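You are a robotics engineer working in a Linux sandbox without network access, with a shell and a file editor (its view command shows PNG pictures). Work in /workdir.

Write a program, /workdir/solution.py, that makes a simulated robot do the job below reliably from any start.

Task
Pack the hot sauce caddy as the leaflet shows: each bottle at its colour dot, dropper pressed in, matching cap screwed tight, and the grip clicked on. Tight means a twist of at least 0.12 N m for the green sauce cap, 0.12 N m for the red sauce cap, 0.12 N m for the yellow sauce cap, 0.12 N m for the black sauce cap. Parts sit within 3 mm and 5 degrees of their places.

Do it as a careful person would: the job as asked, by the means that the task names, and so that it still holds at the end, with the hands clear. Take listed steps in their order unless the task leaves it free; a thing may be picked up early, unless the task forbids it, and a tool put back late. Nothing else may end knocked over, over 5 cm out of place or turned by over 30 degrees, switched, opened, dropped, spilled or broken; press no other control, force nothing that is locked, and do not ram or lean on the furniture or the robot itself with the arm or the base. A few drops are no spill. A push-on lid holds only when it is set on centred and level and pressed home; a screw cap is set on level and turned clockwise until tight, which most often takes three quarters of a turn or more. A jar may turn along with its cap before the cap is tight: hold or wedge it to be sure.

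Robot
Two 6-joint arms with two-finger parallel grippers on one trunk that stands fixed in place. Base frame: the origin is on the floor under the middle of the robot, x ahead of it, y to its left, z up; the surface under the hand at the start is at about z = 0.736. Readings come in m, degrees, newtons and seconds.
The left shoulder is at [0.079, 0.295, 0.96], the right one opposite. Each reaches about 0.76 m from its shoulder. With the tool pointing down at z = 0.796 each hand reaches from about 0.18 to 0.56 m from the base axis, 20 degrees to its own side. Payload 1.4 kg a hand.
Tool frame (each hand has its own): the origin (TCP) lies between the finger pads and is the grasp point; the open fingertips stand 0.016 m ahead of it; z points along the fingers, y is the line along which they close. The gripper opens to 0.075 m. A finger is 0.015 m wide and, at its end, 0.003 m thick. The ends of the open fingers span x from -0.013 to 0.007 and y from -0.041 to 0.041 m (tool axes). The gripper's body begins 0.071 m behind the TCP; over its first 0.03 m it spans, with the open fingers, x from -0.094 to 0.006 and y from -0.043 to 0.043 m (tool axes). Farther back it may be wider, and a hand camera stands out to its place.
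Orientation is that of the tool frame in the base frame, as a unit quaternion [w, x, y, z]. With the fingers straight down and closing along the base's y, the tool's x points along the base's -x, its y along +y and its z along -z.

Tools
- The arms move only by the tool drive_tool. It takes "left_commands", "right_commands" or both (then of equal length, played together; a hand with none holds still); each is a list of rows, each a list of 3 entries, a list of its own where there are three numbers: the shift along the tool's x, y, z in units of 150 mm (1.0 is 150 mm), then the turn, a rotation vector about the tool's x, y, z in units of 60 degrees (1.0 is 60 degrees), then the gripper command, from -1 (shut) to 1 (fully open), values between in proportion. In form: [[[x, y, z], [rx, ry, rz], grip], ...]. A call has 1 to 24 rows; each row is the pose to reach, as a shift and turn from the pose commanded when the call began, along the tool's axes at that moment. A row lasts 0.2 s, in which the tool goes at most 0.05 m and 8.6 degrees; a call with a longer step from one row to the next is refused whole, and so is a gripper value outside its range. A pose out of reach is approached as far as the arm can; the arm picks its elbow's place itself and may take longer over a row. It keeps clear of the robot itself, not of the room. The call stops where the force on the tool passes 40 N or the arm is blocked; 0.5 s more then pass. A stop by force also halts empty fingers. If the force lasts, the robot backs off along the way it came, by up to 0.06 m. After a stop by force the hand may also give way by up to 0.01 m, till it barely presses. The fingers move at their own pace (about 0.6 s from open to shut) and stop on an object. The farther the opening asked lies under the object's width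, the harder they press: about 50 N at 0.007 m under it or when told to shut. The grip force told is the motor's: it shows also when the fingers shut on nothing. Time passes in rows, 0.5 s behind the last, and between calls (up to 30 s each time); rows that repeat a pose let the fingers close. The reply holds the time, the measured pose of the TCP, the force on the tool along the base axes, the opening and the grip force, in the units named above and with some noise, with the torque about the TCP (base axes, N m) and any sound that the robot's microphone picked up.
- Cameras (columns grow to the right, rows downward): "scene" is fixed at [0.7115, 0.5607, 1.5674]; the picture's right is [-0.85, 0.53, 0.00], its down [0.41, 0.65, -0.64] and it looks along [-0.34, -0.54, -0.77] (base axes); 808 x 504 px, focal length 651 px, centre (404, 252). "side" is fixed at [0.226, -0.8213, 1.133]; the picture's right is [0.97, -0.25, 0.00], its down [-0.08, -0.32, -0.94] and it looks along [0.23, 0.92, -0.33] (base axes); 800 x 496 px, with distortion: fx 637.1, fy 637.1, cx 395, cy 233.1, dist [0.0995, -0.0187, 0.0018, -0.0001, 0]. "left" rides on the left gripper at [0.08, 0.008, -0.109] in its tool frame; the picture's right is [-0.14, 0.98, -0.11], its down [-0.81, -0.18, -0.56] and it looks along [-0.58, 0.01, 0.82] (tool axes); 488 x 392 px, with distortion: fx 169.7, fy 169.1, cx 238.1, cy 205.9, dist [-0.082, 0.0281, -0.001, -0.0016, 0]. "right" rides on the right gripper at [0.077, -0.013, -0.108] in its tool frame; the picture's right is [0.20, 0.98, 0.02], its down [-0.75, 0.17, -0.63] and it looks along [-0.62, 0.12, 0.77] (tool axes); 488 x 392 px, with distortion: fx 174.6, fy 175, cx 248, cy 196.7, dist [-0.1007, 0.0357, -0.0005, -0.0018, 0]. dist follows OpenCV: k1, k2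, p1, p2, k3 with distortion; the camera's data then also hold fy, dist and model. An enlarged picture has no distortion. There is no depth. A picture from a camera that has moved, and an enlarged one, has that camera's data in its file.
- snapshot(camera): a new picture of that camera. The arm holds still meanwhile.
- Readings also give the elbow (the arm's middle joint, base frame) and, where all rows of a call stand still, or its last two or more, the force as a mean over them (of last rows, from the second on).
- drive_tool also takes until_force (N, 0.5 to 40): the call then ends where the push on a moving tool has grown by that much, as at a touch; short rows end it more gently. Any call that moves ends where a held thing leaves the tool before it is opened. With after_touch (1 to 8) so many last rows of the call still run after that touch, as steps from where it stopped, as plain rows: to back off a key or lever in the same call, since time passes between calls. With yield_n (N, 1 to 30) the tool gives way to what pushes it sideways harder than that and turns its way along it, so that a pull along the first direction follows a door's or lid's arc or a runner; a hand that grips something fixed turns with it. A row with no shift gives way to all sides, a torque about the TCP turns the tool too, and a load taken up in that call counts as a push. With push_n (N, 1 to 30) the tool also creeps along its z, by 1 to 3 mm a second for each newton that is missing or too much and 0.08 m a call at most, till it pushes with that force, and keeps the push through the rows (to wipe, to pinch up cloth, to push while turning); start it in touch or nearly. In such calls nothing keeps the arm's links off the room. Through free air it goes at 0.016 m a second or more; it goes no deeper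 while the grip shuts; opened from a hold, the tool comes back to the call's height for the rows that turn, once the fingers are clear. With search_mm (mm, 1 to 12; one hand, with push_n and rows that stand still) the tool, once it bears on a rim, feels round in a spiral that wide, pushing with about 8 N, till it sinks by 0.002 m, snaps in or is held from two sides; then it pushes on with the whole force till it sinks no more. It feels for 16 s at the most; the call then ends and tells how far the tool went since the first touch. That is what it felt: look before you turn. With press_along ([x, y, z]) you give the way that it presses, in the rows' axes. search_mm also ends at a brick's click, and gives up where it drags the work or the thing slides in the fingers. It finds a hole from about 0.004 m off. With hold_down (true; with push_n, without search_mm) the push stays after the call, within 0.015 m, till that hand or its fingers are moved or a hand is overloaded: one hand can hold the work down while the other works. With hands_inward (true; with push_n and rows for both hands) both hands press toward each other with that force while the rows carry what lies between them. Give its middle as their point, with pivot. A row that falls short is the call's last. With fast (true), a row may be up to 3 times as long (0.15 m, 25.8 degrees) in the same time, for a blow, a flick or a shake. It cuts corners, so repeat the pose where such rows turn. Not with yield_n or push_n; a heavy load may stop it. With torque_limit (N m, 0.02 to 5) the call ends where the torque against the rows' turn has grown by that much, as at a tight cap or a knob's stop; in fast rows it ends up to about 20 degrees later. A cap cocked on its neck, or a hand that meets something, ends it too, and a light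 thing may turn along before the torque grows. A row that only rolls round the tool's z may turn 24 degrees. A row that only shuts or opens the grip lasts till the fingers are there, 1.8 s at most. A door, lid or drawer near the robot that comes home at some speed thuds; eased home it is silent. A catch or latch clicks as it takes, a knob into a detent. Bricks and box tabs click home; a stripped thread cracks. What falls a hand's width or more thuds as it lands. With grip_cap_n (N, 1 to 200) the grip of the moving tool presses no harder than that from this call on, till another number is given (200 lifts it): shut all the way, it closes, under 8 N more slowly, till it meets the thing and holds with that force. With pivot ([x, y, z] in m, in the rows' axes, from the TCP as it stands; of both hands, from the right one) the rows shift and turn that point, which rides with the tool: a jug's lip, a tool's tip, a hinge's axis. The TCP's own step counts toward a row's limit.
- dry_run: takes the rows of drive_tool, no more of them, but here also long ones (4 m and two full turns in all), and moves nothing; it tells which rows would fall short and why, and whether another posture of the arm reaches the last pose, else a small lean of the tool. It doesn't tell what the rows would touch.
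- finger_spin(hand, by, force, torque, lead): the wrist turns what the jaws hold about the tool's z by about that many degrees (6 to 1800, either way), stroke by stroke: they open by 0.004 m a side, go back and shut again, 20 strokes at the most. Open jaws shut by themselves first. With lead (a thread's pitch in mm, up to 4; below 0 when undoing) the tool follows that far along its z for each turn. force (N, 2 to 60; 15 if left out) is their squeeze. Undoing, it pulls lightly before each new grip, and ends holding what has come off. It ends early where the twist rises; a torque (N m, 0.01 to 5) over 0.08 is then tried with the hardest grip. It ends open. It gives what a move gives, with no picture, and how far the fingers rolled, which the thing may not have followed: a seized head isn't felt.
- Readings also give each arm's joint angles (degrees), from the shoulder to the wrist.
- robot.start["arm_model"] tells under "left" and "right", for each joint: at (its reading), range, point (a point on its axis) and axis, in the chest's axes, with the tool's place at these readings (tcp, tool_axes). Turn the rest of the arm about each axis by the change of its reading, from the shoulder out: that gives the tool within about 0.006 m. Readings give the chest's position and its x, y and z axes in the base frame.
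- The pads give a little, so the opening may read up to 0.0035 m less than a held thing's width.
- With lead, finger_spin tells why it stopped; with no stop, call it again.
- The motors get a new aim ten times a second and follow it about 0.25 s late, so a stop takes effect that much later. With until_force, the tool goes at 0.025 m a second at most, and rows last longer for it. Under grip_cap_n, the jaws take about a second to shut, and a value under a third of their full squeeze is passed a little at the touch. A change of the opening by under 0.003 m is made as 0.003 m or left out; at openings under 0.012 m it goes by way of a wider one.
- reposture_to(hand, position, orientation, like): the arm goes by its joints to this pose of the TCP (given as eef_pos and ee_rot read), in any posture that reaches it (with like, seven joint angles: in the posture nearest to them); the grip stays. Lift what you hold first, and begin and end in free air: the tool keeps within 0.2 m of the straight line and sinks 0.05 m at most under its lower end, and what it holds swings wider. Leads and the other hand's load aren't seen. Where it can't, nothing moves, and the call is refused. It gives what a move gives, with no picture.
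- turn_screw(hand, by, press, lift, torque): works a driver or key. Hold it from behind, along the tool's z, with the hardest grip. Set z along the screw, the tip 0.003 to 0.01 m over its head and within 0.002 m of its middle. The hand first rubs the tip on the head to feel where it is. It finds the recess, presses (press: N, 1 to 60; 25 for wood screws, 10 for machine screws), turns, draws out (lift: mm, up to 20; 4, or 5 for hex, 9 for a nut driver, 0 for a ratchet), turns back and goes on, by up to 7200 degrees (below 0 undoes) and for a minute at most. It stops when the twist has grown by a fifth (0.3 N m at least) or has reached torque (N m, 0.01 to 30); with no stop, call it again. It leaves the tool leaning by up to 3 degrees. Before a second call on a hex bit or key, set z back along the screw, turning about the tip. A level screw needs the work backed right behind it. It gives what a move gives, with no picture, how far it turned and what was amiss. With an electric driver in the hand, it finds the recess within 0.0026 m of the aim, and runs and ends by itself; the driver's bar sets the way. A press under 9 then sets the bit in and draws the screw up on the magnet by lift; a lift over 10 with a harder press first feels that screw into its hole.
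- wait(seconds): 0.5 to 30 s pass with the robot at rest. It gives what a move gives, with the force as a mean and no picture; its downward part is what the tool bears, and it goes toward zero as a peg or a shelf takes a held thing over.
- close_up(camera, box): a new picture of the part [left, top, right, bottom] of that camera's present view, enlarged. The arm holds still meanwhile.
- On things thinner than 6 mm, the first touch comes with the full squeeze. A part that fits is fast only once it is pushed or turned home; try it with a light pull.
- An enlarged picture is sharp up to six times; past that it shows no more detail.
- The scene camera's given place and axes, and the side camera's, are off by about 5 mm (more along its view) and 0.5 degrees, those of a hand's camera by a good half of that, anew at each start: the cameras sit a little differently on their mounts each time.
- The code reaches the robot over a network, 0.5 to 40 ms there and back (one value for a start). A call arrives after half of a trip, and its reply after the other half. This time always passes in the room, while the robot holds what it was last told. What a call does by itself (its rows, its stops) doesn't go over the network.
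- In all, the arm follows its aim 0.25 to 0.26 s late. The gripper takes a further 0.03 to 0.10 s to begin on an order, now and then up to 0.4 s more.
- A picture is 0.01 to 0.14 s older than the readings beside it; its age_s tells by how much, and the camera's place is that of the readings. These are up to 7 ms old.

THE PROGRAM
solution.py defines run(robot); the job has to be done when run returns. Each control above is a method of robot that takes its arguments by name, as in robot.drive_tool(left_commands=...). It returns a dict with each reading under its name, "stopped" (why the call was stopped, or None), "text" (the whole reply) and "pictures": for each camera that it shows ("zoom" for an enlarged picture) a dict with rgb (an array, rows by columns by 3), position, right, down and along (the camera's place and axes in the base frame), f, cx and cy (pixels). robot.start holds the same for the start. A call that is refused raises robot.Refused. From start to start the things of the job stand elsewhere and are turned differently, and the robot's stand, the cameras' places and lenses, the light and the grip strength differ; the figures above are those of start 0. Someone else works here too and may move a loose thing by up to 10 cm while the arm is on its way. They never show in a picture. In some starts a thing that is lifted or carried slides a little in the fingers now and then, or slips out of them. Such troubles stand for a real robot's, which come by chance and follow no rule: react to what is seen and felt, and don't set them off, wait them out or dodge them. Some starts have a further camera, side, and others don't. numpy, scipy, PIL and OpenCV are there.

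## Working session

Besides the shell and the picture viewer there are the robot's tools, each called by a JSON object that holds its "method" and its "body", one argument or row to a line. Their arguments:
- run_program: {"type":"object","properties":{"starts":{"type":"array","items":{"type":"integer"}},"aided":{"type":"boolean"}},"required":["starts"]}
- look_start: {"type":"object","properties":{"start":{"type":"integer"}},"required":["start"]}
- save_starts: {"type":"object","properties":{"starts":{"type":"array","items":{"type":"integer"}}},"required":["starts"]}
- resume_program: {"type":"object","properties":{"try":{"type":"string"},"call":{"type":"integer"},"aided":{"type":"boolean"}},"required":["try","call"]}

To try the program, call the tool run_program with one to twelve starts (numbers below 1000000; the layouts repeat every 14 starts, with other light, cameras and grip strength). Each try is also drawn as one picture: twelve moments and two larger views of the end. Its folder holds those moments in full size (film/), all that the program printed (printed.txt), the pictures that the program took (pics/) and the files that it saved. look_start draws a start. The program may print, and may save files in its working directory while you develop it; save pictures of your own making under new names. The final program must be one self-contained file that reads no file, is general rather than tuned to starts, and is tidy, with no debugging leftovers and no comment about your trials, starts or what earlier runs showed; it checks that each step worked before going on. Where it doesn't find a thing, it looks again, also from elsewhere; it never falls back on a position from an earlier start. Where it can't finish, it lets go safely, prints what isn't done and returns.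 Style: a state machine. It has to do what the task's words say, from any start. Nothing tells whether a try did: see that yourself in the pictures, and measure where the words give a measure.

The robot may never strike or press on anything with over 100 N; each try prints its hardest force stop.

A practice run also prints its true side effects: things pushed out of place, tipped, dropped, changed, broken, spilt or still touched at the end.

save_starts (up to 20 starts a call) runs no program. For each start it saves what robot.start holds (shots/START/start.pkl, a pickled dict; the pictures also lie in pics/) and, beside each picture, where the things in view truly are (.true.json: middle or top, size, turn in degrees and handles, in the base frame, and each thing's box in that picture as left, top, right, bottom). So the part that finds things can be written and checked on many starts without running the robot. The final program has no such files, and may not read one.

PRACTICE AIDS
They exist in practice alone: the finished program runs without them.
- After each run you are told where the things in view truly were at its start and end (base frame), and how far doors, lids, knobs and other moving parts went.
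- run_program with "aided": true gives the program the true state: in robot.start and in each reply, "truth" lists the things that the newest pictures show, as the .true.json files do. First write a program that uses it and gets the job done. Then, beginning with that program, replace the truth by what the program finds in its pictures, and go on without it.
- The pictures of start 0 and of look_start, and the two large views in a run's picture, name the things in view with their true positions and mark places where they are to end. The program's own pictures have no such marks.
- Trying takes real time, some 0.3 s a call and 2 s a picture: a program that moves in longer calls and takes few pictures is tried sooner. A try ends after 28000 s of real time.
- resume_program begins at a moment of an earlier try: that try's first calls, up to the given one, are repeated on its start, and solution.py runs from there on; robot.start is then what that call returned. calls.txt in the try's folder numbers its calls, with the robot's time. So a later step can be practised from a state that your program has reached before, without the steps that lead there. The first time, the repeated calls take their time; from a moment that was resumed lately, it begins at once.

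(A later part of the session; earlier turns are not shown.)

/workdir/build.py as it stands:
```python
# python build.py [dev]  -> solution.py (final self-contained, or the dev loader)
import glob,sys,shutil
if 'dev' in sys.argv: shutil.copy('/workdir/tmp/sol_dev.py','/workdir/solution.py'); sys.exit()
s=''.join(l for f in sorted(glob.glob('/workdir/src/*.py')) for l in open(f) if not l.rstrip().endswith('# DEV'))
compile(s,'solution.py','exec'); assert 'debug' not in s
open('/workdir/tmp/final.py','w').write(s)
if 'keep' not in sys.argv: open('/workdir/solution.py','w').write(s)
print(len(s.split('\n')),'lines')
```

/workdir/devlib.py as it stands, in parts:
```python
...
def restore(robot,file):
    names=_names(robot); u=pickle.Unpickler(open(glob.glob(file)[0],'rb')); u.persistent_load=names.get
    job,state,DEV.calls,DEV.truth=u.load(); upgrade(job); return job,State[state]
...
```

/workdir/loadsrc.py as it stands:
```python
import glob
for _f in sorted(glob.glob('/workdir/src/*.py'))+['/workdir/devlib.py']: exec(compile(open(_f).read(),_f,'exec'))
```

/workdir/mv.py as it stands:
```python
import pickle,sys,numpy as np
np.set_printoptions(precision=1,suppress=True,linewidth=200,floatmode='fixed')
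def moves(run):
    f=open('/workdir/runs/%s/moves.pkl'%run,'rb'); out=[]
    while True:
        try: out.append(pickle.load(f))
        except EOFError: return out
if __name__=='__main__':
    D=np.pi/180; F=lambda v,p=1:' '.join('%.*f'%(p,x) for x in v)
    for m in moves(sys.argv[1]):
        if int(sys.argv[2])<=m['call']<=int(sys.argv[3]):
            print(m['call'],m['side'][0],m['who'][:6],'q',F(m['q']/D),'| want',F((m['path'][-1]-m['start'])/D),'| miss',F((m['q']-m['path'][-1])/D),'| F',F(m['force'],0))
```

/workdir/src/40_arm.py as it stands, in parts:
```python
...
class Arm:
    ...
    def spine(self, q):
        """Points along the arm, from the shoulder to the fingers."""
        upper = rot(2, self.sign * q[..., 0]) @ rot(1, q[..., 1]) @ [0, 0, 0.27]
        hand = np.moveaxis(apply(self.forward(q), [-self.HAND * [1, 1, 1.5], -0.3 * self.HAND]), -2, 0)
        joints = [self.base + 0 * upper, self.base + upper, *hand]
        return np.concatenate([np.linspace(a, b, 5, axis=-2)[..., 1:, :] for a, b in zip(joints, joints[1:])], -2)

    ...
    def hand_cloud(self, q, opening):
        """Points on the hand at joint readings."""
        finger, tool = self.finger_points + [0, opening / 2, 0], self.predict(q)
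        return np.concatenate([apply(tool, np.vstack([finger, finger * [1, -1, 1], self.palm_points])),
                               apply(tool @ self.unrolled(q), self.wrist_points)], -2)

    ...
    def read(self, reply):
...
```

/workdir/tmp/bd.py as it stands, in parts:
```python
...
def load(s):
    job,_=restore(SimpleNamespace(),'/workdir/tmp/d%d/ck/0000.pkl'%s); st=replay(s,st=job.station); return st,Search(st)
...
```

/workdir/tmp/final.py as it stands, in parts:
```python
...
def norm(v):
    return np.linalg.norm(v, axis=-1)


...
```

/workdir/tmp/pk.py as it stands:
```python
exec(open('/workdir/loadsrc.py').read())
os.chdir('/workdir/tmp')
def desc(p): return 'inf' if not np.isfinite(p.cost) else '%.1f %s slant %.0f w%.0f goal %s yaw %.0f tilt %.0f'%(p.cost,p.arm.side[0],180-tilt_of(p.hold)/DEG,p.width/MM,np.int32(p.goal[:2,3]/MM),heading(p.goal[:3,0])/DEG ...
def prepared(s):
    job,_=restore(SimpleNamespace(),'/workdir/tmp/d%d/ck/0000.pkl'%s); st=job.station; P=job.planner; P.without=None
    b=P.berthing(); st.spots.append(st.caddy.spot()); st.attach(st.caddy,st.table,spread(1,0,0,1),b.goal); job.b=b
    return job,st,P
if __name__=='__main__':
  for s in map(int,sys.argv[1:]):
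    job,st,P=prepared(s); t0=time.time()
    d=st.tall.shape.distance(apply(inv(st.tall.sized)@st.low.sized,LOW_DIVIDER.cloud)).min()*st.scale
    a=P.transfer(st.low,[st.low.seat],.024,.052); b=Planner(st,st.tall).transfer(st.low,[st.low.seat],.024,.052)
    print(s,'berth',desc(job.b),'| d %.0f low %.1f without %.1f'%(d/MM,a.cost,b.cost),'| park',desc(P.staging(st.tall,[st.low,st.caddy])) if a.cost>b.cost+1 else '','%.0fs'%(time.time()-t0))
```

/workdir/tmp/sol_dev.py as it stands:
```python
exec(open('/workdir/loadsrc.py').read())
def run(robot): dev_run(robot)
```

{"method": "resume_program", "body": {
  "try": "035_start9",
  "call": 1100
}}

```text
start 9: the program ran to its end; ended at 891 s after 104 calls; force stops 0; side effects: sauce yellow is still touched; picture: runs/037_start9/film.png
truly, at the start (base frame, m): sauce caddy middle [0.535, 0.013, 0.768], turned -17.0 degrees; low divider middle [0.503, -0.206, 0.773], turned 73.0 degrees; tall divider middle [0.574, -0.228, 0.842], turned 73.0 degrees; green sauce bottle middle [0.505, 0.201, 0.822], turned -142.0 degrees; red sauce bottle middle [0.583, 0.171, 0.822], turned -83.0 degrees; yellow sauce bottle middle [0.478, 0.303, 0.822], turned 110.0 degrees; black sauce bottle middle [0.582, 0.288, 0.822], turned 107.0 degrees; caddy grip middle [0.409, -0.189, 0.762], turned 47.0 degrees; dropper insert middle [0.4, -0.129, 0.758], turned -67.0 degrees; green sauce cap middle [0.407, 0.236, 0.765], turned -98.0 degrees; dropper insert middle [0.618, -0.203, 0.758], turned -54.0 degrees; red sauce cap middle [0.402, 0.411, 0.754], turned 162.0 degrees; dropper insert middle [0.451, -0.288, 0.758], turned 136.0 degrees; yellow sauce cap middle [0.372, 0.192, 0.765], turned 94.0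 degrees; dropper insert middle [0.365, -0.258, 0.758], turned 92.0 degrees; black sauce cap middle [0.393, 0.308, 0.765], turned -153.0 degrees
truly, at the end (base frame, m): sauce caddy middle [0.386, 0.049, 0.768], turned 1.0 degrees; low divider middle [0.386, 0.049, 0.77], turned 91.0 degrees; tall divider middle [0.386, 0.049, 0.839], turned 1.0 degrees; green sauce bottle middle [0.355, 0.019, 0.819], turned 137.0 degrees; red sauce bottle middle [0.419, 0.022, 0.819], turned -60.0 degrees; yellow sauce bottle middle [0.356, 0.08, 0.819], turned 29.0 degrees; black sauce bottle middle [0.419, 0.078, 0.819], turned 7.0 degrees; caddy grip middle [0.461, -0.136, 0.762], turned 47.0 degrees; green sauce cap middle [0.407, 0.236, 0.765], turned -98.0 degrees; dropper insert middle [0.419, 0.078, 0.895], turned 22.0 degrees; red sauce cap middle [0.402, 0.411, 0.754], turned 162.0 degrees; dropper insert middle [0.419, 0.022, 0.895], turned 176.0 degrees; yellow sauce cap middle [0.355, 0.08, 0.896], turned -151.0 degrees; dropper insert middle [0.355, 0.019, 0.895], turned 112.0 degrees; black sauce cap middle [0.393, 0.308, 0.765], turned -153.0 degrees; bottle board middle [0.487, 0.258, 0.744], turned -95.0 degrees
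```

```bash
cd /workdir; grep -v "allow a turn\|  fit" runs/037*/log.txt | sed 's/  */ /g' | cut -c1-330 | head -60
```

```text
[1102] route right short 0.0 [30.0 30.0] 40
[1103] route left short 0.7 [30.0 5.9] 18
[1115] grasp yellow bottle [359.9 81.9 819.1] yaw 0.9 tilt 1.5 | true [357.0 80.0 819.0] yaw 29.0 tilt 0 miss 0.8 gap 31.1 of 30.0
[1115] route right short 0.0 [30.0 16.7] 18
[1117] stroke q6 [-100.5 -29.4] [ 7.9 45.6 118.9 21.9 11.1 82.9]
[1117] 7 [51 54 37 81 99 62] [23 23 30 30 30] ['every row is in reach']
[1117] 7 [51 53 39 81 99 72] [23 23 30 30 30] ['every row is in reach']
[1117] 7 [51 52 41 82 99 82] [23 23 30 30 30] ['every row is in reach']
[1117] 7 [51 51 43 82 99 92] [23 23 30 30 30] ['every row is in reach']
[1117] 7 [ 51 50 45 82 99 102] [24 24 30 30 30] ['every row is in reach']
[1117] 7 [ 51 49 46 83 99 112] [24 26 30 30 30] ['right hand would fall short: row 1 (row 1: joint 4 at its end (1 is at the shoulder); short by 0.013 m and 146.0 degrees; another posture of the arm reaches the last pose)']
[1117] 7 [ 56 49 47 83 86 -112] [23 23 30 30 30] ['every row is in reach']
[1117] 7 [ 56 50 45 82 86 -102] [24 25 30 30 30] ['every row is in reach']
[1117] 7 [ 56 51 44 82 86 -92] [24 25 30 27 30] ['every row is in reach']
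[1117] 7 [ 56 52 42 82 86 -82] [25 25 30 18 30] ['every row is in reach']
[1117] 7 [ 56 53 40 81 86 -72] [25 25 30 13 30] ['every row is in reach']
[1117] 7 [ 56 54 38 81 86 -62] [25 26 30 3 30] ['every row is in reach']
[1117] 7 [ 56 55 36 81 87 -52] [26 27 30 0 30] ['every row is in reach']
[1117] 14 [ 53 47 50 70 104 53] [23 23 30 30 30] ['every row is in reach']
[1117] 14 [ 53 48 48 73 105 64] [23 23 30 30 30] ['every row is in reach']
[1117] 14 [ 53 49 46 77 106 74] [23 23 30 30 30] ['every row is in reach']
[1117] 14 [ 53 50 43 80 106 84] [23 23 30 30 30] ['every row is in reach']
[1117] 14 [ 53 52 41 84 106 94] [23 23 30 29 30] ['every row is in reach']
[1117] 14 [ 54 52 40 85 79 -95] [24 26 30 25 30] ['every row is in reach']
[1117] 14 [ 54 51 43 81 79 -85] [25 26 30 20 30] ['every row is in reach']
[1117] 14 [ 54 50 45 78 79 -74] [26 26 30 11 30] ['every row is in reach']
[1117] 14 [ 54 48 47 74 80 -64] [26 27 30 4 30] ['every row is in reach']
[1117] 14 [ 54 47 49 71 81 -54] [27 27 30 4 30] ['every row is in reach']
[1117] 14 [ 54 47 51 69 82 -44] [27 30 30 8 30] ['every row is in reach']
[1117] 14 [ 54 46 52 66 84 -34] [29 30 30 9 30] ['every row is in reach']
[1117] 14 [ 54 45 53 65 86 -24] [30 30 30 9 30] ['every row is in reach']
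[1117] 14 [ 54 45 54 63 89 -14] [30 28 30 8 30] ['every row is in reach']
[1117] 14 [53 45 54 63 91 -5] [28 27 30 4 30] ['every row is in reach']
[1117] 14 [53 45 54 63 93 4] [27 27 30 5 30] ['every row is in reach']
[1117] 14 [53 45 54 63 96 14] [26 26 30 11 30] ['every row is in reach']
[1117] 14 [53 45 53 64 98 24] [26 26 30 18 30] ['every row is in reach']
[1117] 14 [ 53 46 52 66 100 33] [26 25 30 25 30] ['every row is in reach']
[1117] 14 [ 53 46 51 68 102 43] [25 23 30 30 30] ['every row is in reach']
[1117] 21 [ 56 41 60 62 110 55] [23 23 30 30 30] ['every row is in reach']
[1117] 21 [ 56 44 56 67 112 65] [23 23 30 30 30] ['every row is in reach']
[1117] 21 [ 56 46 51 73 113 76] [23 23 30 30 30] ['every row is in reach']
[1117] 21 [ 56 50 45 79 113 87] [23 23 30 28 30] ['every row is in reach']
[1117] 21 [ 51 51 43 81 72 -87] [25 27 30 21 30] ['every row is in reach']
[1117] 21 [ 51 47 49 75 72 -76] [26 27 30 15 30] ['every row is in reach']
[1117] 21 [ 51 44 55 69 73 -66] [26 27 30 11 30] ['every row is in reach']
[1117] 21 [ 51 42 59 63 75 -55] [27 28 30 9 30] ['every row is in reach']
[1117] 21 [ 52 40 63 59 77 -45] [28 29 30 12 30] ['every row is in reach']
[1117] 21 [ 52 38 65 55 80 -34] [29 30 30 14 30] ['every row is in reach']
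[1117] 21 [ 52 37 68 52 83 -24] [30 29 30 16 30] ['every row is in reach']
[1117] 21 [ 53 36 69 50 86 -14] [30 28 30 17 30] ['every row is in reach']
[1117] 21 [53 36 70 49 90 -5] [28 28 30 13 30] ['every row is in reach']
[1117] 21 [54 36 70 49 94 4] [28 27 30 10 30] ['every row is in reach']
[1117] 21 [54 36 69 50 98 14] [27 26 30 9 30] ['every row is in reach']
[1117] 21 [ 55 37 68 51 101 24] [27 25 30 21 30] ['every row is in reach']
[1117] 21 [ 55 38 66 54 104 34] [26 24 30 25 30] ['every row is in reach']
[1117] 21 [ 55 39 64 57 107 44] [25 23 30 29 30] ['every row is in reach']
[1117] 28 [ 58 37 69 54 116 55] [22 22 30 30 30] ['every row is in reach']
[1117] 28 [ 58 40 63 61 118 67] [22 22 30 30 30] ['right hand would fall short: row 1 (row 1: the arm would meet the other arm; short by 0.001 m and 11.0 degrees; no clear posture reaches the last pose from here; it does with the tool turned by [3.0, 15.0, 1.0] degrees about the base axes)']
[1117] 28 [ 59 44 56 70 120 78] [22 22 30 30 30] ['right hand would fall short: row 1 (row 1: the arm would meet the other arm; short by 0.003 m and 27.0 degrees; no clear posture reaches the last pose from here; it does with the tool turned by [5.0, 14.0, 1.0] degrees about the base axes)']
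[1117] 28 [ 59 49 46 79 120 89] [22 22 30 29 30] ['right hand would fall short: row 1 (row 1: the arm would meet the other arm; short by 0.004 m and 42.0 degrees; no clear posture reaches the last pose from here; it does with the tool turned by [8.0, 13.0, 1.0] degrees about the base axes)']
```

```bash
cd /workdir && python mv.py 035_start9 972 1004 | cut -c1-150; python - <<'E'
import pickle,glob,numpy as np,mv
s=pickle.load(open('shots/0/start.pkl','rb')); m=s['arm_model']['right']; print([j['range'] for j in (m['joints'] if 'joints' in m else [v for v in m.values() if isinstance(v,dict)])])
Q=np.array([m['q'] for r in glob.glob('runs/03[25]*') for m in mv.moves(r[5:])])*180/np.pi; print(Q.min(0),Q.max(0))
E
grep -h "meet" runs/037*/log.txt | sed 's/  */ /g' | cut -c1-150
```

```text
974 r travel q 53.5 51.4 37.2 87.5 78.9 -90.3 | want 58.0 61.7 -70.0 14.8 -10.1 -92.4 | miss -0.9 1.1 0.2 0.8 -0.2 -0.2 | F -2 -3 -1
981 r settle q 53.9 54.6 31.6 87.2 78.9 -90.0 | want 0.7 5.8 -9.8 5.5 -0.1 0.2 | miss -0.3 -2.6 4.2 -5.8 0.1 0.1 | F -1 -3 -0
982 r settle q 53.9 54.5 32.4 87.3 78.7 -90.2 | want 0.3 2.6 -4.2 5.8 -0.0 -0.2 | miss -0.3 -2.7 5.0 -5.7 -0.1 -0.0 | F -2 -2 -1
983 r settle q 54.0 54.5 33.6 87.3 79.0 -90.2 | want 0.3 2.7 -5.0 5.7 0.3 0.1 | miss -0.3 -2.7 6.1 -5.6 -0.0 -0.1 | F 2 4 3
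984 r settle q 54.0 53.5 34.7 87.5 78.8 -90.2 | want 0.3 2.7 -6.1 5.6 0.0 0.1 | miss -0.2 -3.7 7.3 -5.5 -0.1 -0.1 | F -3 -3 -1
985 r glide q 54.0 51.3 45.7 81.7 78.7 -90.4 | want 0.2 0.4 3.8 -2.3 0.0 0.1 | miss -0.2 -2.5 7.2 -3.5 -0.2 -0.3 | F 2 2 1
986 r settle q 54.1 51.2 45.3 82.2 79.0 -90.3 | want 0.2 2.6 -7.2 3.5 0.3 0.3 | miss -0.1 -2.7 6.8 -3.1 0.0 -0.2 | F -1 -2 -2
987 r settle q 54.1 50.9 45.2 82.5 78.9 -90.3 | want 0.1 2.7 -6.8 3.1 -0.0 0.2 | miss -0.1 -3.0 6.7 -2.8 -0.1 -0.2 | F -1 -1 -2
988 r settle q 54.1 50.9 45.4 82.3 78.9 -90.3 | want 0.1 3.0 -6.7 2.8 -0.0 0.2 | miss -0.1 -3.0 6.9 -3.0 0.0 -0.2 | F -1 -1 -2
989 r settle q 54.1 51.2 44.3 83.3 78.9 -90.2 | want 0.1 3.0 -6.9 3.0 -0.0 0.2 | miss -0.1 -2.7 5.8 -1.9 0.0 -0.1 | F -0 -1 -1
990 r screw q 53.4 44.2 54.7 65.9 87.7 -19.9 | want 0.0 -4.4 7.4 -17.8 9.0 70.7 | miss -0.7 -2.6 3.1 0.4 -0.2 -0.4 | F 4 6 1
994 r screw q 53.9 50.2 44.6 84.2 81.2 -90.3 | want 0.8 9.7 -16.2 19.3 -8.8 -70.5 | miss -0.3 -3.7 6.1 -1.0 2.3 -0.1 | F -0 -3 0
998 r settle q 54.0 50.1 45.3 83.6 80.8 -90.1 | want 0.3 3.7 -6.1 1.0 -2.3 0.2 | miss -0.2 -3.7 6.7 -1.6 1.9 0.0 | F 0 -3 -1
999 r settle q 54.0 50.5 44.9 83.7 80.3 -90.5 | want 0.2 3.7 -6.7 1.6 -1.9 -0.1 | miss -0.2 -3.4 6.4 -1.5 1.4 -0.3 | F -0 -2 -1
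1000 r settle q 54.2 50.6 44.5 84.1 79.7 -90.1 | want 0.2 3.4 -6.4 1.5 -1.4 0.4 | miss 0.1 -3.3 6.0 -1.1 0.8 0.0 | F -1 -4 -1
1001 r settle q 53.3 50.4 45.0 83.7 78.3 -90.1 | want -0.3 3.3 -6.0 1.1 -0.8 -0.0 | miss -0.6 -3.5 6.5 -1.4 -0.6 -0.0 | F -2 -2 0
1003 r screw q 53.6 44.2 56.4 64.9 87.3 -20.3 | want 0.8 -1.5 3.2 -15.5 9.7 71.1 | miss -0.6 -2.6 4.7 -0.6 -0.6 -0.8 | F 4 6 5
1004 r screw q 53.6 42.9 58.6 63.0 87.2 -20.4 | want 0.0 0.0 0.0 0.0 0.0 0.0 | miss 0.0 -1.3 2.2 -1.9 -0.1 -0.1 | F 4 6 2
[]
[ -67.3  -32.9   16.4  -75.5    5.7 -115.2] [ 71.1  72.7 155.3  88.4 150.5 118.5]
[1117] 28 [ 58 40 63 61 118 67] [22 22 30 30 30] ['right hand would fall short: row 1 (row 1: the arm would meet the other arm; short by 0.001 m and 1
[1117] 28 [ 59 44 56 70 120 78] [22 22 30 30 30] ['right hand would fall short: row 1 (row 1: the arm would meet the other arm; short by 0.003 m and 2
[1117] 28 [ 59 49 46 79 120 89] [22 22 30 29 30] ['right hand would fall short: row 1 (row 1: the arm would meet the other arm; short by 0.004 m and 4
[1117] 36 [ 62 43 60 67 128 80] [22 22 30 30 30] ['right hand would fall short: row 1 (row 1: the arm would meet the other arm; short by 0.003 m and 2
[1117] 36 [ 62 50 47 80 128 93] [22 22 30 26 30] ['right hand would fall short: row 1 (row 1: the arm would meet the other arm; short by 0.005 m and 5
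```

```bash
cd /workdir && cat > tmp/dr.py <<'E'
import sys; sys.argv=sys.argv[:1]
exec(open('/workdir/tmp/pk.py').read())
s=pickle.load(open('/workdir/shots/0/start.pkl','rb')); m=s['arm_model']['right']; print(str(m)[:900])
job,state=restore(SimpleNamespace(),'/workdir/runs/037_start9/ck/*'); st=job.station; L,R=st.arms
sp=L.spine(L.q); fine=np.concatenate([np.linspace(a,b,6) for a,b in zip(sp[:8],sp[1:9])])
for q,t in pickle.load(open('/workdir/runs/037_start9/dry.pkl','rb')):
    d=norm(R.hand_cloud(q,.035)[:,None]-fine).min()
    if d<.085 or 'meet' in t: print(np.int32(q/DEG),'%.0f'%(d/MM),'meet' in t)
E
python tmp/dr.py; for s in 6 5; do grep "TROUBLE" runs/035_start$s/log.txt | cut -c1-100; done
```

```text
{'at': [34.59, 21.4, 0.0, 82.49, 76.15, 89.29, 33.78], 'range': [[-148.0, 173.0], [-88.0, 118.0], [0.0, 0.0], [2.0, 175.0], [-88.0, 88.0], [2.0, 178.0], [-118.0, 118.0]], 'point': [[0.06, -0.3, -0.0409], [0.0765, -0.2886, 0.0], [0.0765, -0.2886, 0.0], [0.1558, -0.2339, 0.2458], [0.3634, -0.0907, 0.2452], [0.3959, -0.0684, 0.1712], [0.3631, -0.0904, 0.1359]], 'axis': [[0.0, 0.0, 1.0], [-0.5677, 0.8232, 0.0], [0.0, 0.0, 0.0], [-0.5677, 0.8232, 0.0], [-0.5677, 0.8232, 0.0], [-0.8232, -0.5677, 0.0008], [-0.0076, 0.0097, -0.9999]], 'slides': [False, False, False, False, False, False, False], 'tcp': [0.3181, -0.0898, 0.0052], 'tool_axes': [[-0.9999, -0.0142, 0.0075], [-0.0141, 0.9999, 0.0098], [-0.0076, 0.0097, -0.9999]]}
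[ 58  40  63  61 118  67] 115 True
[ 59  44  56  70 120  78] 108 True
[ 59  49  46  79 120  89] 103 True
[ 62  43  60  67 128  80] 88 True
[ 62  50  47  80 128  93] 77 True
[363] TROUBLE BOTTLES the left arm was stopped: stopped in row 5 (left hand): the held thing left th
[917] TROUBLE DROPPERS the hand doesn't get to the dropper
[963] TROUBLE DROPPERS the hand doesn't get to the dropper
[1014] TROUBLE DROPPERS the hand doesn't get to the dropper
[1066] TROUBLE DROPPERS the hand doesn't get to the dropper
[1116] TROUBLE DROPPERS the hand doesn't get to the dropper
[1163] TROUBLE DROPPERS the hand doesn't get to the dropper
[1215] TROUBLE DROPPERS the hand doesn't get to the dropper
[1255] TROUBLE DROPPERS the dropper has been tried too often
[205] TROUBLE DIVIDERS the low divider is stuck on its way in
[772] TROUBLE DROPPERS the right arm was stopped: stopped in row 14 (right hand): the held thing lef
[1061] TROUBLE DROPPERS the dropper isn't where it was
[1520] TROUBLE CAPS the hand doesn't get to the red cap
[2084] TROUBLE TIGHTEN the hand doesn't get to the yellow bottle
[3196] TROUBLE BOTTLES the yellow bottle has been tried too often
```

```bash
cd /workdir && sed -i 's/d=norm(R.hand_cloud(q,.035)\[:,None\]-fine).min()/d=norm(R.spine(q)[:9,None]-sp[:8]).min()/; s/d<.085/d<.185/' tmp/dr.py && python tmp/dr.py | tail -n +2; ./L 035_start6 885 920 200 -f | cut -c1-190;  python mv.py 035_start6 895 917 | cut -c1-150; ./L 035_start6 940 965 200
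```

```text
[ 56  44  56  67 112  65] 182 False
[ 56  46  51  73 113  76] 174 False
[ 56  50  45  79 113  87] 167 False
[ 58  40  63  61 118  67] 172 True
[ 59  44  56  70 120  78] 159 True
[ 59  49  46  79 120  89] 146 True
[ 61  37  70  55 126  68] 169 False
[ 62  43  60  67 128  80] 149 True
[ 62  50  47  80 128  93] 130 True
[887] press 3 [0.2 -0.0 1.5] t[-0.3 0.5] [1.2 -1.2 3.4] []
[888] press 6 [0.2 -0.0 1.5] t[-0.3 0.5] [1.1 -0.7 5.0] []
[889] press 9 [0.2 -0.0 1.5] t[-0.3 0.5] [0.8 -1.3 9.7] []
[890] press 12 [0.2 -0.0 1.5] t[-0.3 0.5] [1.7 -0.9 13.2] []
[891] press 15 [0.2 -0.0 1.5] t[-0.3 0.5] [1.1 -1.0 15.5] []
[892] TEXT heard: snap
[892] press 18 [0.2 -0.0 1.5] t[-0.3 0.5] [0.8 -1.0 17.1] ['snap']
[900] fit green bottle x2 1 #446 ri 0.90/0.6 d0.1 #447 sc 0.93/0.6 d0.1 #448 si 0.89/0.2 d0.0
[904] fit dropper x2 10 #449 le 0.92/0.9 d1.5 #450 ri 0.97/1.0 d1.2 #451 sc 0.97/1.0 d1.2 #452 si 0.98/0.9 d1.2
[904] judge dropper True [0.2 -0.3 0.3] t[-0.2 0.0]
[904] STATE DROPPERS t 630 cpu 65 mb 505
[904] fetch dropper direct 2.1 plan 2.1 right [-2.8 -0.8 25.3] slant 20 goal [423.1 -4.6 869.8] 0
[909] fit dropper x2 13 #453 le 0.87/1.0 d4.3 #454 ri 0.93/1.0 d1.5 #455 sc 0.92/0.6 d0.4
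[917] TROUBLE DROPPERS the hand doesn't get to the dropper
[917] STATE RECOVER t 650 cpu 66 mb 505
895 l glide q 47.3 36.6 67.8 65.8 84.8 -39.6 | want 0.0 -0.3 -4.0 4.4 -0.0 0.0 | miss -0.1 -0.1 -0.1 -0.0 0.1 -0.1 | F 0 0 -1
896 l let_go q 47.3 37.0 61.9 71.6 84.7 -39.6 | want 0.0 0.2 -6.0 5.8 -0.0 0.0 | miss -0.0 0.2 0.2 -0.0 -0.1 -0.0 | F -3 3 -1
905 l travel q -7.6 0.7 96.6 62.5 73.9 -26.2 | want -55.0 -35.8 34.8 -9.3 -11.0 13.6 | miss 0.1 -0.4 -0.1 0.2 0.2 -0.2 | F 2 0 2
906 r travel q 2.2 52.3 65.1 44.4 88.8 2.6 | want 7.3 45.6 -26.3 -20.9 15.9 35.1 | miss 0.4 0.8 -2.9 1.2 -0.5 0.4 | F -5 -0 0
910 r glide q 1.6 53.6 68.6 40.2 88.8 1.7 | want -0.6 0.7 4.9 -4.7 0.4 -1.2 | miss 0.0 0.7 -1.3 0.5 -0.3 0.3 | F -0 0 2
911 r glide q 1.8 55.7 70.3 36.2 88.8 1.7 | want 0.0 1.7 3.0 -4.5 0.3 -0.3 | miss 0.2 0.4 -1.3 0.5 -0.4 0.3 | F 0 -0 1
912 r settle q 1.9 55.6 70.3 35.8 88.9 1.5 | want 0.0 -0.5 1.3 -0.5 0.3 -0.3 | miss 0.0 0.4 -1.3 0.2 -0.2 0.1 | F 3 0 -1
913 r settle q 2.4 55.5 70.6 35.4 89.1 1.4 | want 0.1 -0.4 1.3 -0.2 0.2 -0.1 | miss 0.5 0.4 -1.0 -0.3 -0.0 0.0 | F 5 0 -1
914 r settle q 1.5 55.6 70.5 36.3 89.2 1.4 | want -0.7 -0.4 1.0 0.4 0.0 -0.0 | miss -0.1 0.4 -1.1 0.6 0.1 -0.0 | F 2 1 -1
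915 r settle q 2.3 55.6 70.5 36.4 88.6 2.1 | want 0.4 -0.4 1.1 -0.6 -0.2 0.1 | miss 0.4 0.4 -1.1 0.7 -0.3 0.6 | F 1 -0 -2
916 r settle q 1.7 55.6 70.4 36.0 89.1 1.6 | want -0.6 -0.4 1.1 -0.7 0.5 -0.7 | miss 0.1 0.4 -1.2 0.3 -0.0 0.2 | F 2 -0 -0
917 r settle q 1.7 55.6 70.5 35.9 89.0 1.3 | want -0.1 -0.4 1.2 -0.3 0.0 -0.2 | miss 0.1 0.4 -1.1 0.2 -0.1 -0.1 | F 3 -0 -2
[950] STATE CADDY t 676 cpu 68 mb 505
[950] fetch dropper direct 2.2 plan 2.2 right [-2.6 1.5 25.3] slant 20 goal [423.4 -4.5 869.8] 0
[963] TROUBLE DROPPERS the hand doesn't get to the dropper
[963] STATE RECOVER t 701 cpu 69 mb 505
```

```bash
cd /workdir && python build.py dev && wc -l src/*.py && cat src/40_arm.py
```

```text
   102 src/00_base.py
   115 src/10_shape.py
   402 src/20_vision.py
   298 src/30_kit.py
   300 src/40_arm.py
   198 src/50_station.py
   162 src/55_search.py
   250 src/60_plan.py
   305 src/70_skills.py
   272 src/80_job.py
  2404 total


# ---------------------------------------------------------------- arms

WIDEST = 0.075


class Trouble(Exception):
    """A step went wrong and has to be taken up afresh."""


class Arm:
    """One arm: its kinematics, the errors of its readings, and how it is driven.

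    The arm is also the frame of its tool. Its errors are six joint offsets, a shift, the sag of
    four joints under gravity, and six small joint errors that fade as the arm moves on.
    """

    LOW = np.array([-147, -87, 17, -87.7, 3, -117.5]) * DEG
    HIGH = np.array([172, 117, 174, 87.7, 177, 117.5]) * DEG
    SPARE = np.array([1, 2, 12, 1.2, 1.5, 1.5]) * DEG
    STIFFNESS = np.array([80, 80, 80, 11, 10, 10])
    FRICTION = np.array([0.37, 1.12, 0.84, 0.62, 0.5, 0.5]) * DEG
    BACKLASH = np.array([0.135, 0.04, 0.01, 0.03, 0.07, 0.05]) * DEG
    JITTER = np.array([0.05, 0.05, 0.05, 0.08, 0.1, 0.08]) * DEG
    SCATTER = np.array([0.11, 0.16, 0.22, 0.17, 0.11, 0.11]) * DEG
    HAND = np.array([0.044, 0, 0.1662])

    def __init__(self, station, side):
        self.station, self.side, self.estimator = station, side, station.estimator
        self.sign = -1 if side == "left" else 1
        self.base = np.array([0.06, -0.3 * self.sign, 0.96])
        self.slots = self.estimator.add(self, 19)
        self.errors = np.r_[np.zeros(9), np.array([1, 0.5, 3.3, 10]) * DEG, np.zeros(6)]
        self.estimator.reset(self.slots, np.r_[np.array([0.5, 0.6, 0.5, 2.8, 1.8, 1.8]) * DEG, [5 * MM] * 3,
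                                               np.array([0.6, 1, 2.5, 15]) * DEG, self.JITTER])
        home = self.joints_for(pose(DOWN, (0.33, -0.18 * self.sign, 0.9)))
        self.slide = -self.jacobian(home)[:3] @ self.bending(home) * (np.arange(19) < 13)
        self.slide[:, 6:9] = np.eye(3)

        start = station.robot.start
        mount = inv(self.pose_in(start)) @ camera_pose(start["pictures"][side])
        self.mount = Frame(self.estimator, self, mount, spread(3.2, 4.5, 0.3, 0.3))
        self.fingers = [Body(finger_shape(u), self) for u in (-1, 1)]
        self.palm, self.stalk, self.wrist = (Body(s, self) for s in (palm_shape(), camera_shape(mount), wrist_shape()))
        fine, coarse = (self.fingers[1].shape.cloud(spacing * MM) for spacing in (5, 13))
        self.finger_points = np.vstack([fine[fine[:, 2] > -0.02], coarse[coarse[:, 2] <= -0.02]])
        self.palm_points = np.vstack([body.shape.cloud(18 * MM) for body in (self.palm, self.stalk)])
        self.wrist_points = self.wrist.shape.cloud(24 * MM)

        self.held, self.width, self.opening, self.lost_aim = None, 0.0, WIDEST, True
        self.push, self.sense, self.extra = np.zeros(6), np.zeros(6), np.zeros((2, 6))
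        self.aim = self.q = self.joints_for(self.pose_in(start))
        self.read(start)

    # kinematics as the motors read them

    def forward(self, q):
        R = rot(2, self.sign * q[..., 0])
        p = self.base + R @ [0.02, 0, 0]
        for joint, link in ((1, [0, 0, 0.264]), (2, [-0.06, 0, 0.245]), (3, [0, 0, 0.074])):
            R = R @ rot(1, q[..., joint])
            p = p + R @ link
        R = R @ rot(0, self.sign * (q[..., 4] - np.pi / 2)) @ rot(2, self.sign * q[..., 5])
        return pose(R, p + R @ self.HAND)

    def joints_for(self, T):
        wrist = T[..., :3, 3] - T[..., :3, :3] @ self.HAND - self.base
        turn = heading(wrist)
        M = rot(2, -turn) @ T[..., :3, :3]
        pitch = np.arctan2(M[..., 0, 2], M[..., 2, 2]) % (2 * np.pi)
        out, up = norm(wrist[..., :2]) - 0.02 - 0.074 * np.sin(pitch), wrist[..., 2] - 0.074 * np.cos(pitch)
        upper, fore = 0.264, np.hypot(0.06, 0.245)
        bend = np.arccos(np.clip((out ** 2 + up ** 2 - upper ** 2 - fore ** 2) / (2 * upper * fore), -1, 1))
        shoulder = np.arctan2(out, up) - np.arctan2(fore * np.sin(bend), upper + fore * np.cos(bend))
        elbow = bend + np.arctan2(0.06, 0.245)
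        yaw, roll = -np.arcsin(np.clip(M[..., 1, 2], -1, 1)), np.arctan2(M[..., 1, 0], M[..., 1, 1])
        return np.stack([self.sign * turn, shoulder, elbow, pitch - shoulder - elbow,
                         self.sign * yaw + np.pi / 2, self.sign * roll], -1)

    def spine(self, q):
        """Points along the arm, from the shoulder to the fingers."""
        upper = rot(2, self.sign * q[..., 0]) @ rot(1, q[..., 1]) @ [0, 0, 0.27]
        hand = np.moveaxis(apply(self.forward(q), [-self.HAND * [1, 1, 1.5], -0.3 * self.HAND]), -2, 0)
        joints = [self.base + 0 * upper, self.base + upper, *hand]
        return np.concatenate([np.linspace(a, b, 5, axis=-2)[..., 1:, :] for a, b in zip(joints, joints[1:])], -2)

    def jacobian(self, q):
        T, moved = self.forward(q), self.forward(q + 1e-6 * np.eye(6))
        return np.hstack([moved[:, :3, 3] - T[:3, 3], to_rotvec(moved[:, :3, :3] @ T[:3, :3].T)]).T / 1e-6

    def levers(self, q, middle=(-0.04, 0, -0.14)):
        """The lever about each joint of the hand's weight, or of another that rides on the tool."""
        heights = self.forward(q[..., None, :] + 1e-6 * np.eye(7, 6))[..., 2, :] @ [*middle, 1]
        return (heights[..., 6:] - heights[..., :6]) / 1e-6

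    def elbow(self, q):
        """The elbow's angle as it is read or as the tool's true place asks for, whichever is straighter."""
        return np.minimum(q[..., 2], self.joints_for(shifted(self.forward(q), self.slide @ self.errors))[..., 2])

    def slack(self, q):
        """How far the joints are from their nearest limit."""
        room = np.minimum(q - self.LOW, self.HIGH - q)
        room[..., 2] = np.minimum(room[..., 2], self.elbow(q) - self.LOW[2])
        return (room - self.SPARE).min(-1)

    @staticmethod
    def sweep(a, b):
        """About how far the hand's farthest point travels between two sets of joints."""
        step = b - a
        return norm(np.r_[step * [0.45, 0.3, 0.25, 0.05, 0.2, 0.12], 0.2 * step[1:4].sum()])

    # the true pose

    def bending(self, q):
        return np.hstack([np.eye(6), np.zeros((6, 3)), np.diag(self.levers(q))[:, 1:5], np.eye(6)])

    def world(self):
        errors = self.errors + self.estimator.x[self.slots]
        if not np.array_equal(errors, self._errors):
            T = self.forward(self.q + self.bent @ errors - self.BACKLASH * self.sense)
            self._errors, self._world = errors, shifted(T, self.slide @ errors)
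        return self._world

    def twist(self):
        M = np.zeros((6, len(self.estimator.x)))
        M[:, self.slots] = self._twist
        return M

    def absorb(self):
        self.errors = self.errors + self.estimator.x[self.slots]

    def offsets(self, q):
        """True joint angles less their readings."""
        return self.errors[:6] + self.errors[13:] + self.levers(q) * np.pad(self.errors[9:13], 1)

    def rough_solve(self, T):
        """The joint readings that put the tool truly at each pose, but for the backlash."""
        q = self.joints_for(shifted(T, -self.slide @ self.errors))
        return q - self.offsets(q)

    def solve(self, T):
        q = self.rough_solve(T)
        step = q + self.BACKLASH * self.sense - self.q
        return q + self.BACKLASH * np.where(np.abs(step) > 0.02 * DEG, np.sign(step), self.sense)

    def predict(self, q):
        """About where the tool truly is at joint readings."""
        return shifted(self.forward(q + self.offsets(q)), self.slide @ self.errors)

    def hides(self, points, eye, grow):
        """Whether the upper arm or the forearm lies between each point and the eye."""
        links = self._links - eye
        along = unit(points - eye) @ links.T
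        aside = np.sum(links ** 2, 1) - along ** 2
        return ((aside < (0.042 + grow) ** 2) & (along > 0) & (along < norm(points - eye)[:, None])).any(1)

    def exerting(self, q, force, at):
        """The lead of the joints' aim that exerts a force at a point."""
        return self.jacobian(q).T @ np.r_[force, np.cross(at - self.predict(q)[:3, 3], force)] / self.STIFFNESS

    def unrolled(self, q):
        """The wrist's frame in the tool's axes."""
        return pose(rot(2, -self.sign * q[..., 5]), -self.HAND * [1, 0, 0])

    def hand_at(self, q, opening):
        """The bodies of the hand as they would stand at joint readings."""
        table = self.station.table
        tool = inv(table.world()) @ self.predict(q)
        offsets = [pose(p=(0, -opening / 2, 0)), pose(p=(0, opening / 2, 0)), np.eye(4), np.eye(4), self.unrolled(q)]
        return [Body(body.shape, table, tool @ offset)
                for body, offset in zip([*self.fingers, self.palm, self.stalk, self.wrist], offsets)]

    def hand_cloud(self, q, opening):
        """Points on the hand at joint readings."""
        finger, tool = self.finger_points + [0, opening / 2, 0], self.predict(q)
        return np.concatenate([apply(tool, np.vstack([finger, finger * [1, -1, 1], self.palm_points])),
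                               apply(tool @ self.unrolled(q), self.wrist_points)], -2)

    def cloud(self, q):
        """Points on the hand as it is now, and on what it holds, at joint readings."""
        if not self.held:
            return self.hand_cloud(q, max(self.opening, self.gap))
        load = apply(self.predict(q) @ inv(self.world()) @ self.held.sized, self.held.kind.cloud)
        return np.concatenate([self.hand_cloud(q, self.gap), load], -2)

    # readings and commands

    def pose_in(self, reply):
        R = Rotation.from_quat(np.roll(reply[self.side + "_ee_rot"], -1)).as_matrix()
        return pose(R, reply[self.side + "_eef_pos"])

    def read(self, reply):
        q, T = np.delete(reply[self.side + "_joint angles"], 2) * DEG, self.pose_in(reply)
        F = shifted(self.forward(q), reply["chest position"] - self.base * UP)
        weights = np.repeat([1 / 1.4e-4, 1 / 0.002], 3)
        J = self.jacobian(q)
        miss = np.r_[T[:3, 3] - F[:3, 3], to_rotvec(T[:3, :3] @ F[:3, :3].T)]
        q += np.linalg.solve(J.T * weights ** 2 @ J + np.eye(6) / (0.1 * DEG) ** 2, J.T @ (weights ** 2 * miss))
        keep = np.exp(-np.abs(q - self.q).sum() / (60 * DEG))
        self.errors[13:] *= keep
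        self.estimator.fade(slice(self.slots.start + 13, self.slots.stop), keep, self.JITTER)
        self.sense = np.clip(self.sense + (q - self.q) / self.BACKLASH, -1, 1)
        self.q, self.bent, self._errors, self._links = q, self.bending(q), None, self.spine(q)[:8]
        J[:3] += cross_matrix(T[:3, 3]) @ J[3:]
        self._twist = J @ self.bent + np.pad(self.slide, ((0, 3), (0, 0)))
        self.gap = reply[self.side + "_finger_gap"]
        self.torque = np.array(reply[self.side + "_ft_torque"])
        self.force = np.array(reply.get(self.side + "_mean force") or reply[self.side + "_force"])
        self.wrist.offset = self.unrolled(q)
        for u, finger in zip((-1, 1), self.fingers):
            finger.offset = pose(p=(0, u * (self.gap + MM) / 2, 0))

    def send(self, aims, **options):
        """Plays rows of joint aims."""
        aims = np.clip(aims, self.LOW, self.HIGH)
        grip = float(np.clip(2 * self.opening / WIDEST - 1, -1, 1))
        rows = []
        for a, b in zip([self.aim, *aims], aims):
            step = inv(self.forward(a)) @ self.forward(b)
            count = int(max(norm(step[:3, 3]) / 0.045, norm(to_rotvec(step[:3, :3])) / (7.7 * DEG))) + 1
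            rows += list(np.linspace(a, b, count + 1)[1:])
        for first in range(0, len(rows), 24):
            chunk = np.array(rows[first:first + 24])
            commands = [[(T[:3, 3] / 0.15).tolist(), (to_rotvec(T[:3, :3]) / (60 * DEG)).tolist(), grip]
                        for T in inv(self.forward(self.aim)) @ self.forward(chunk)]
            self.lost_aim = True
            stopped = self.station.call("drive_tool", **{self.side + "_commands": commands}, **options)["stopped"]
            if stopped:
                raise Trouble(f"the {self.side} arm was stopped: {stopped}")
            self.aim, self.lost_aim = chunk[-1], False

    def regain_aim(self):
        """After a stop the commanded pose is unknown; an absolute move makes it known again."""
        self.aim = np.clip(self.q, self.LOW + DEG, self.HIGH - DEG)
        T = self.forward(self.aim)
        self.station.call("reposture_to", hand=self.side, position=T[:3, 3].tolist(),
                          orientation=np.roll(Rotation.from_matrix(T[:3, :3]).as_quat(), 1).tolist(),
                          like=np.insert(self.aim / DEG, 2, 0).tolist())
        self.lost_aim = False

    def lead(self, q, sense):
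        """How far the aim has to lie ahead of joints that slide in the given sense, or stand."""
        width = self.FRICTION.copy()
        width[1] *= np.clip(self.levers(q)[1] / 0.35, 0.5, 1.6)
        lead = sense * width + (self.extra[0] * (1 - sense) + self.extra[1] * (1 + sense)) / 2
        if self.held:
            middle = apply(self.held.frame.T, [self.held.shape.centre * self.held.scale])[0]
            lead -= self.held.kind.weight * self.held.scale ** 3 * self.levers(q, middle) / self.STIFFNESS
        return lead

    def follow(self, path, push=np.zeros(6), shy=0.0, rest=2, free=False):
        """Takes the joints along a path, leading each by its friction; push is a further lead that presses.

        After a move through free air, the leads are corrected by where the joints have stopped.
        """
        aims, start, anchor, sense = [], self.q, self.q, np.zeros(6)
        for q, ahead in zip(path, [*path[1:], path[-1]]):
            moving = np.abs(ahead - anchor) > 0.02 * DEG
            sense, anchor = np.where(moving, np.sign(ahead - anchor), sense), np.where(moving, ahead, anchor)
            aims.append(q + self.lead(q, sense) - shy * sense * self.SCATTER)
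        pushes = np.linspace(self.push, push, len(aims) + 1)[1:] if np.ndim(push) == 1 else np.array(push)
        self.push = pushes[-1]
        self.send([*(aims + pushes), *[aims[-1] + self.push] * rest])
        debug_move(self, start, path, sense, shy, free)  # DEV
        if free:
            miss = np.clip(self.aim - self.q - self.lead(self.q, sense), -3 * self.SCATTER, 3 * self.SCATTER)
            stuck = np.abs(self.q - start) < 0.03 * DEG
            miss[stuck] = (sense * np.maximum(sense * miss, 1.2 * self.SCATTER))[stuck]
            self.extra = np.clip(self.extra + 0.4 * miss * [sense < 0, sense > 0], -0.9 * DEG, 0.9 * DEG)

    def settle(self, T, tolerance, points=0.02 * circle(4), lenient=UP * 0.5, tries=12):
        """Moves as few joints as will do until points that ride on the tool are where pose T puts them.

        The longer the vector lenient, the less a miss along it counts. Gives the miss that is left.
        """
        weights = np.eye(3) - np.outer(lenient, lenient)
        for attempt in range(tries + 1):
            here = apply(self.world(), points)
            miss = (apply(T, points) - here) @ weights
            worst = norm(miss).max()
            trail = [*trail, worst / MM] if attempt else [worst / MM]  # DEV
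            if worst < tolerance or attempt == tries:
                debug("  settle", np.array(trail)) if attempt else 0  # DEV
                return worst
            if worst > 3 * MM:
                self.follow(np.linspace(self.q, self.solve(T), 4)[1:], rest=1, free=True)
                continue
            J = self.jacobian(self.q).T[:, None]
            A = ((J[..., :3] + np.cross(J[..., 3:], here - self.world()[:3, 3])) @ weights).reshape(6, -1).T
            options = [(np.inf, (0,) * 6)]
            for used in list(itertools.product((0, 1), repeat=6))[1:]:
                B = A * used
                step = np.linalg.solve(B.T @ B + 0.03 ** 2 * np.eye(6), B.T @ miss.ravel())
                if self.slack(self.q + step) > min(self.slack(self.q), -0.3 * DEG) - 1e-6:
                    left = np.sum((B @ step - miss.ravel()) ** 2) + 0.1 * np.sum((B * self.SCATTER) ** 2)
                    options.append((left, tuple(step)))
            step = np.array(min(options)[1])
            step += self.BACKLASH * (np.sign(step) - self.sense) * (step != 0)
            self.follow([self.q + step], shy=0.4, rest=1, free=True)
```

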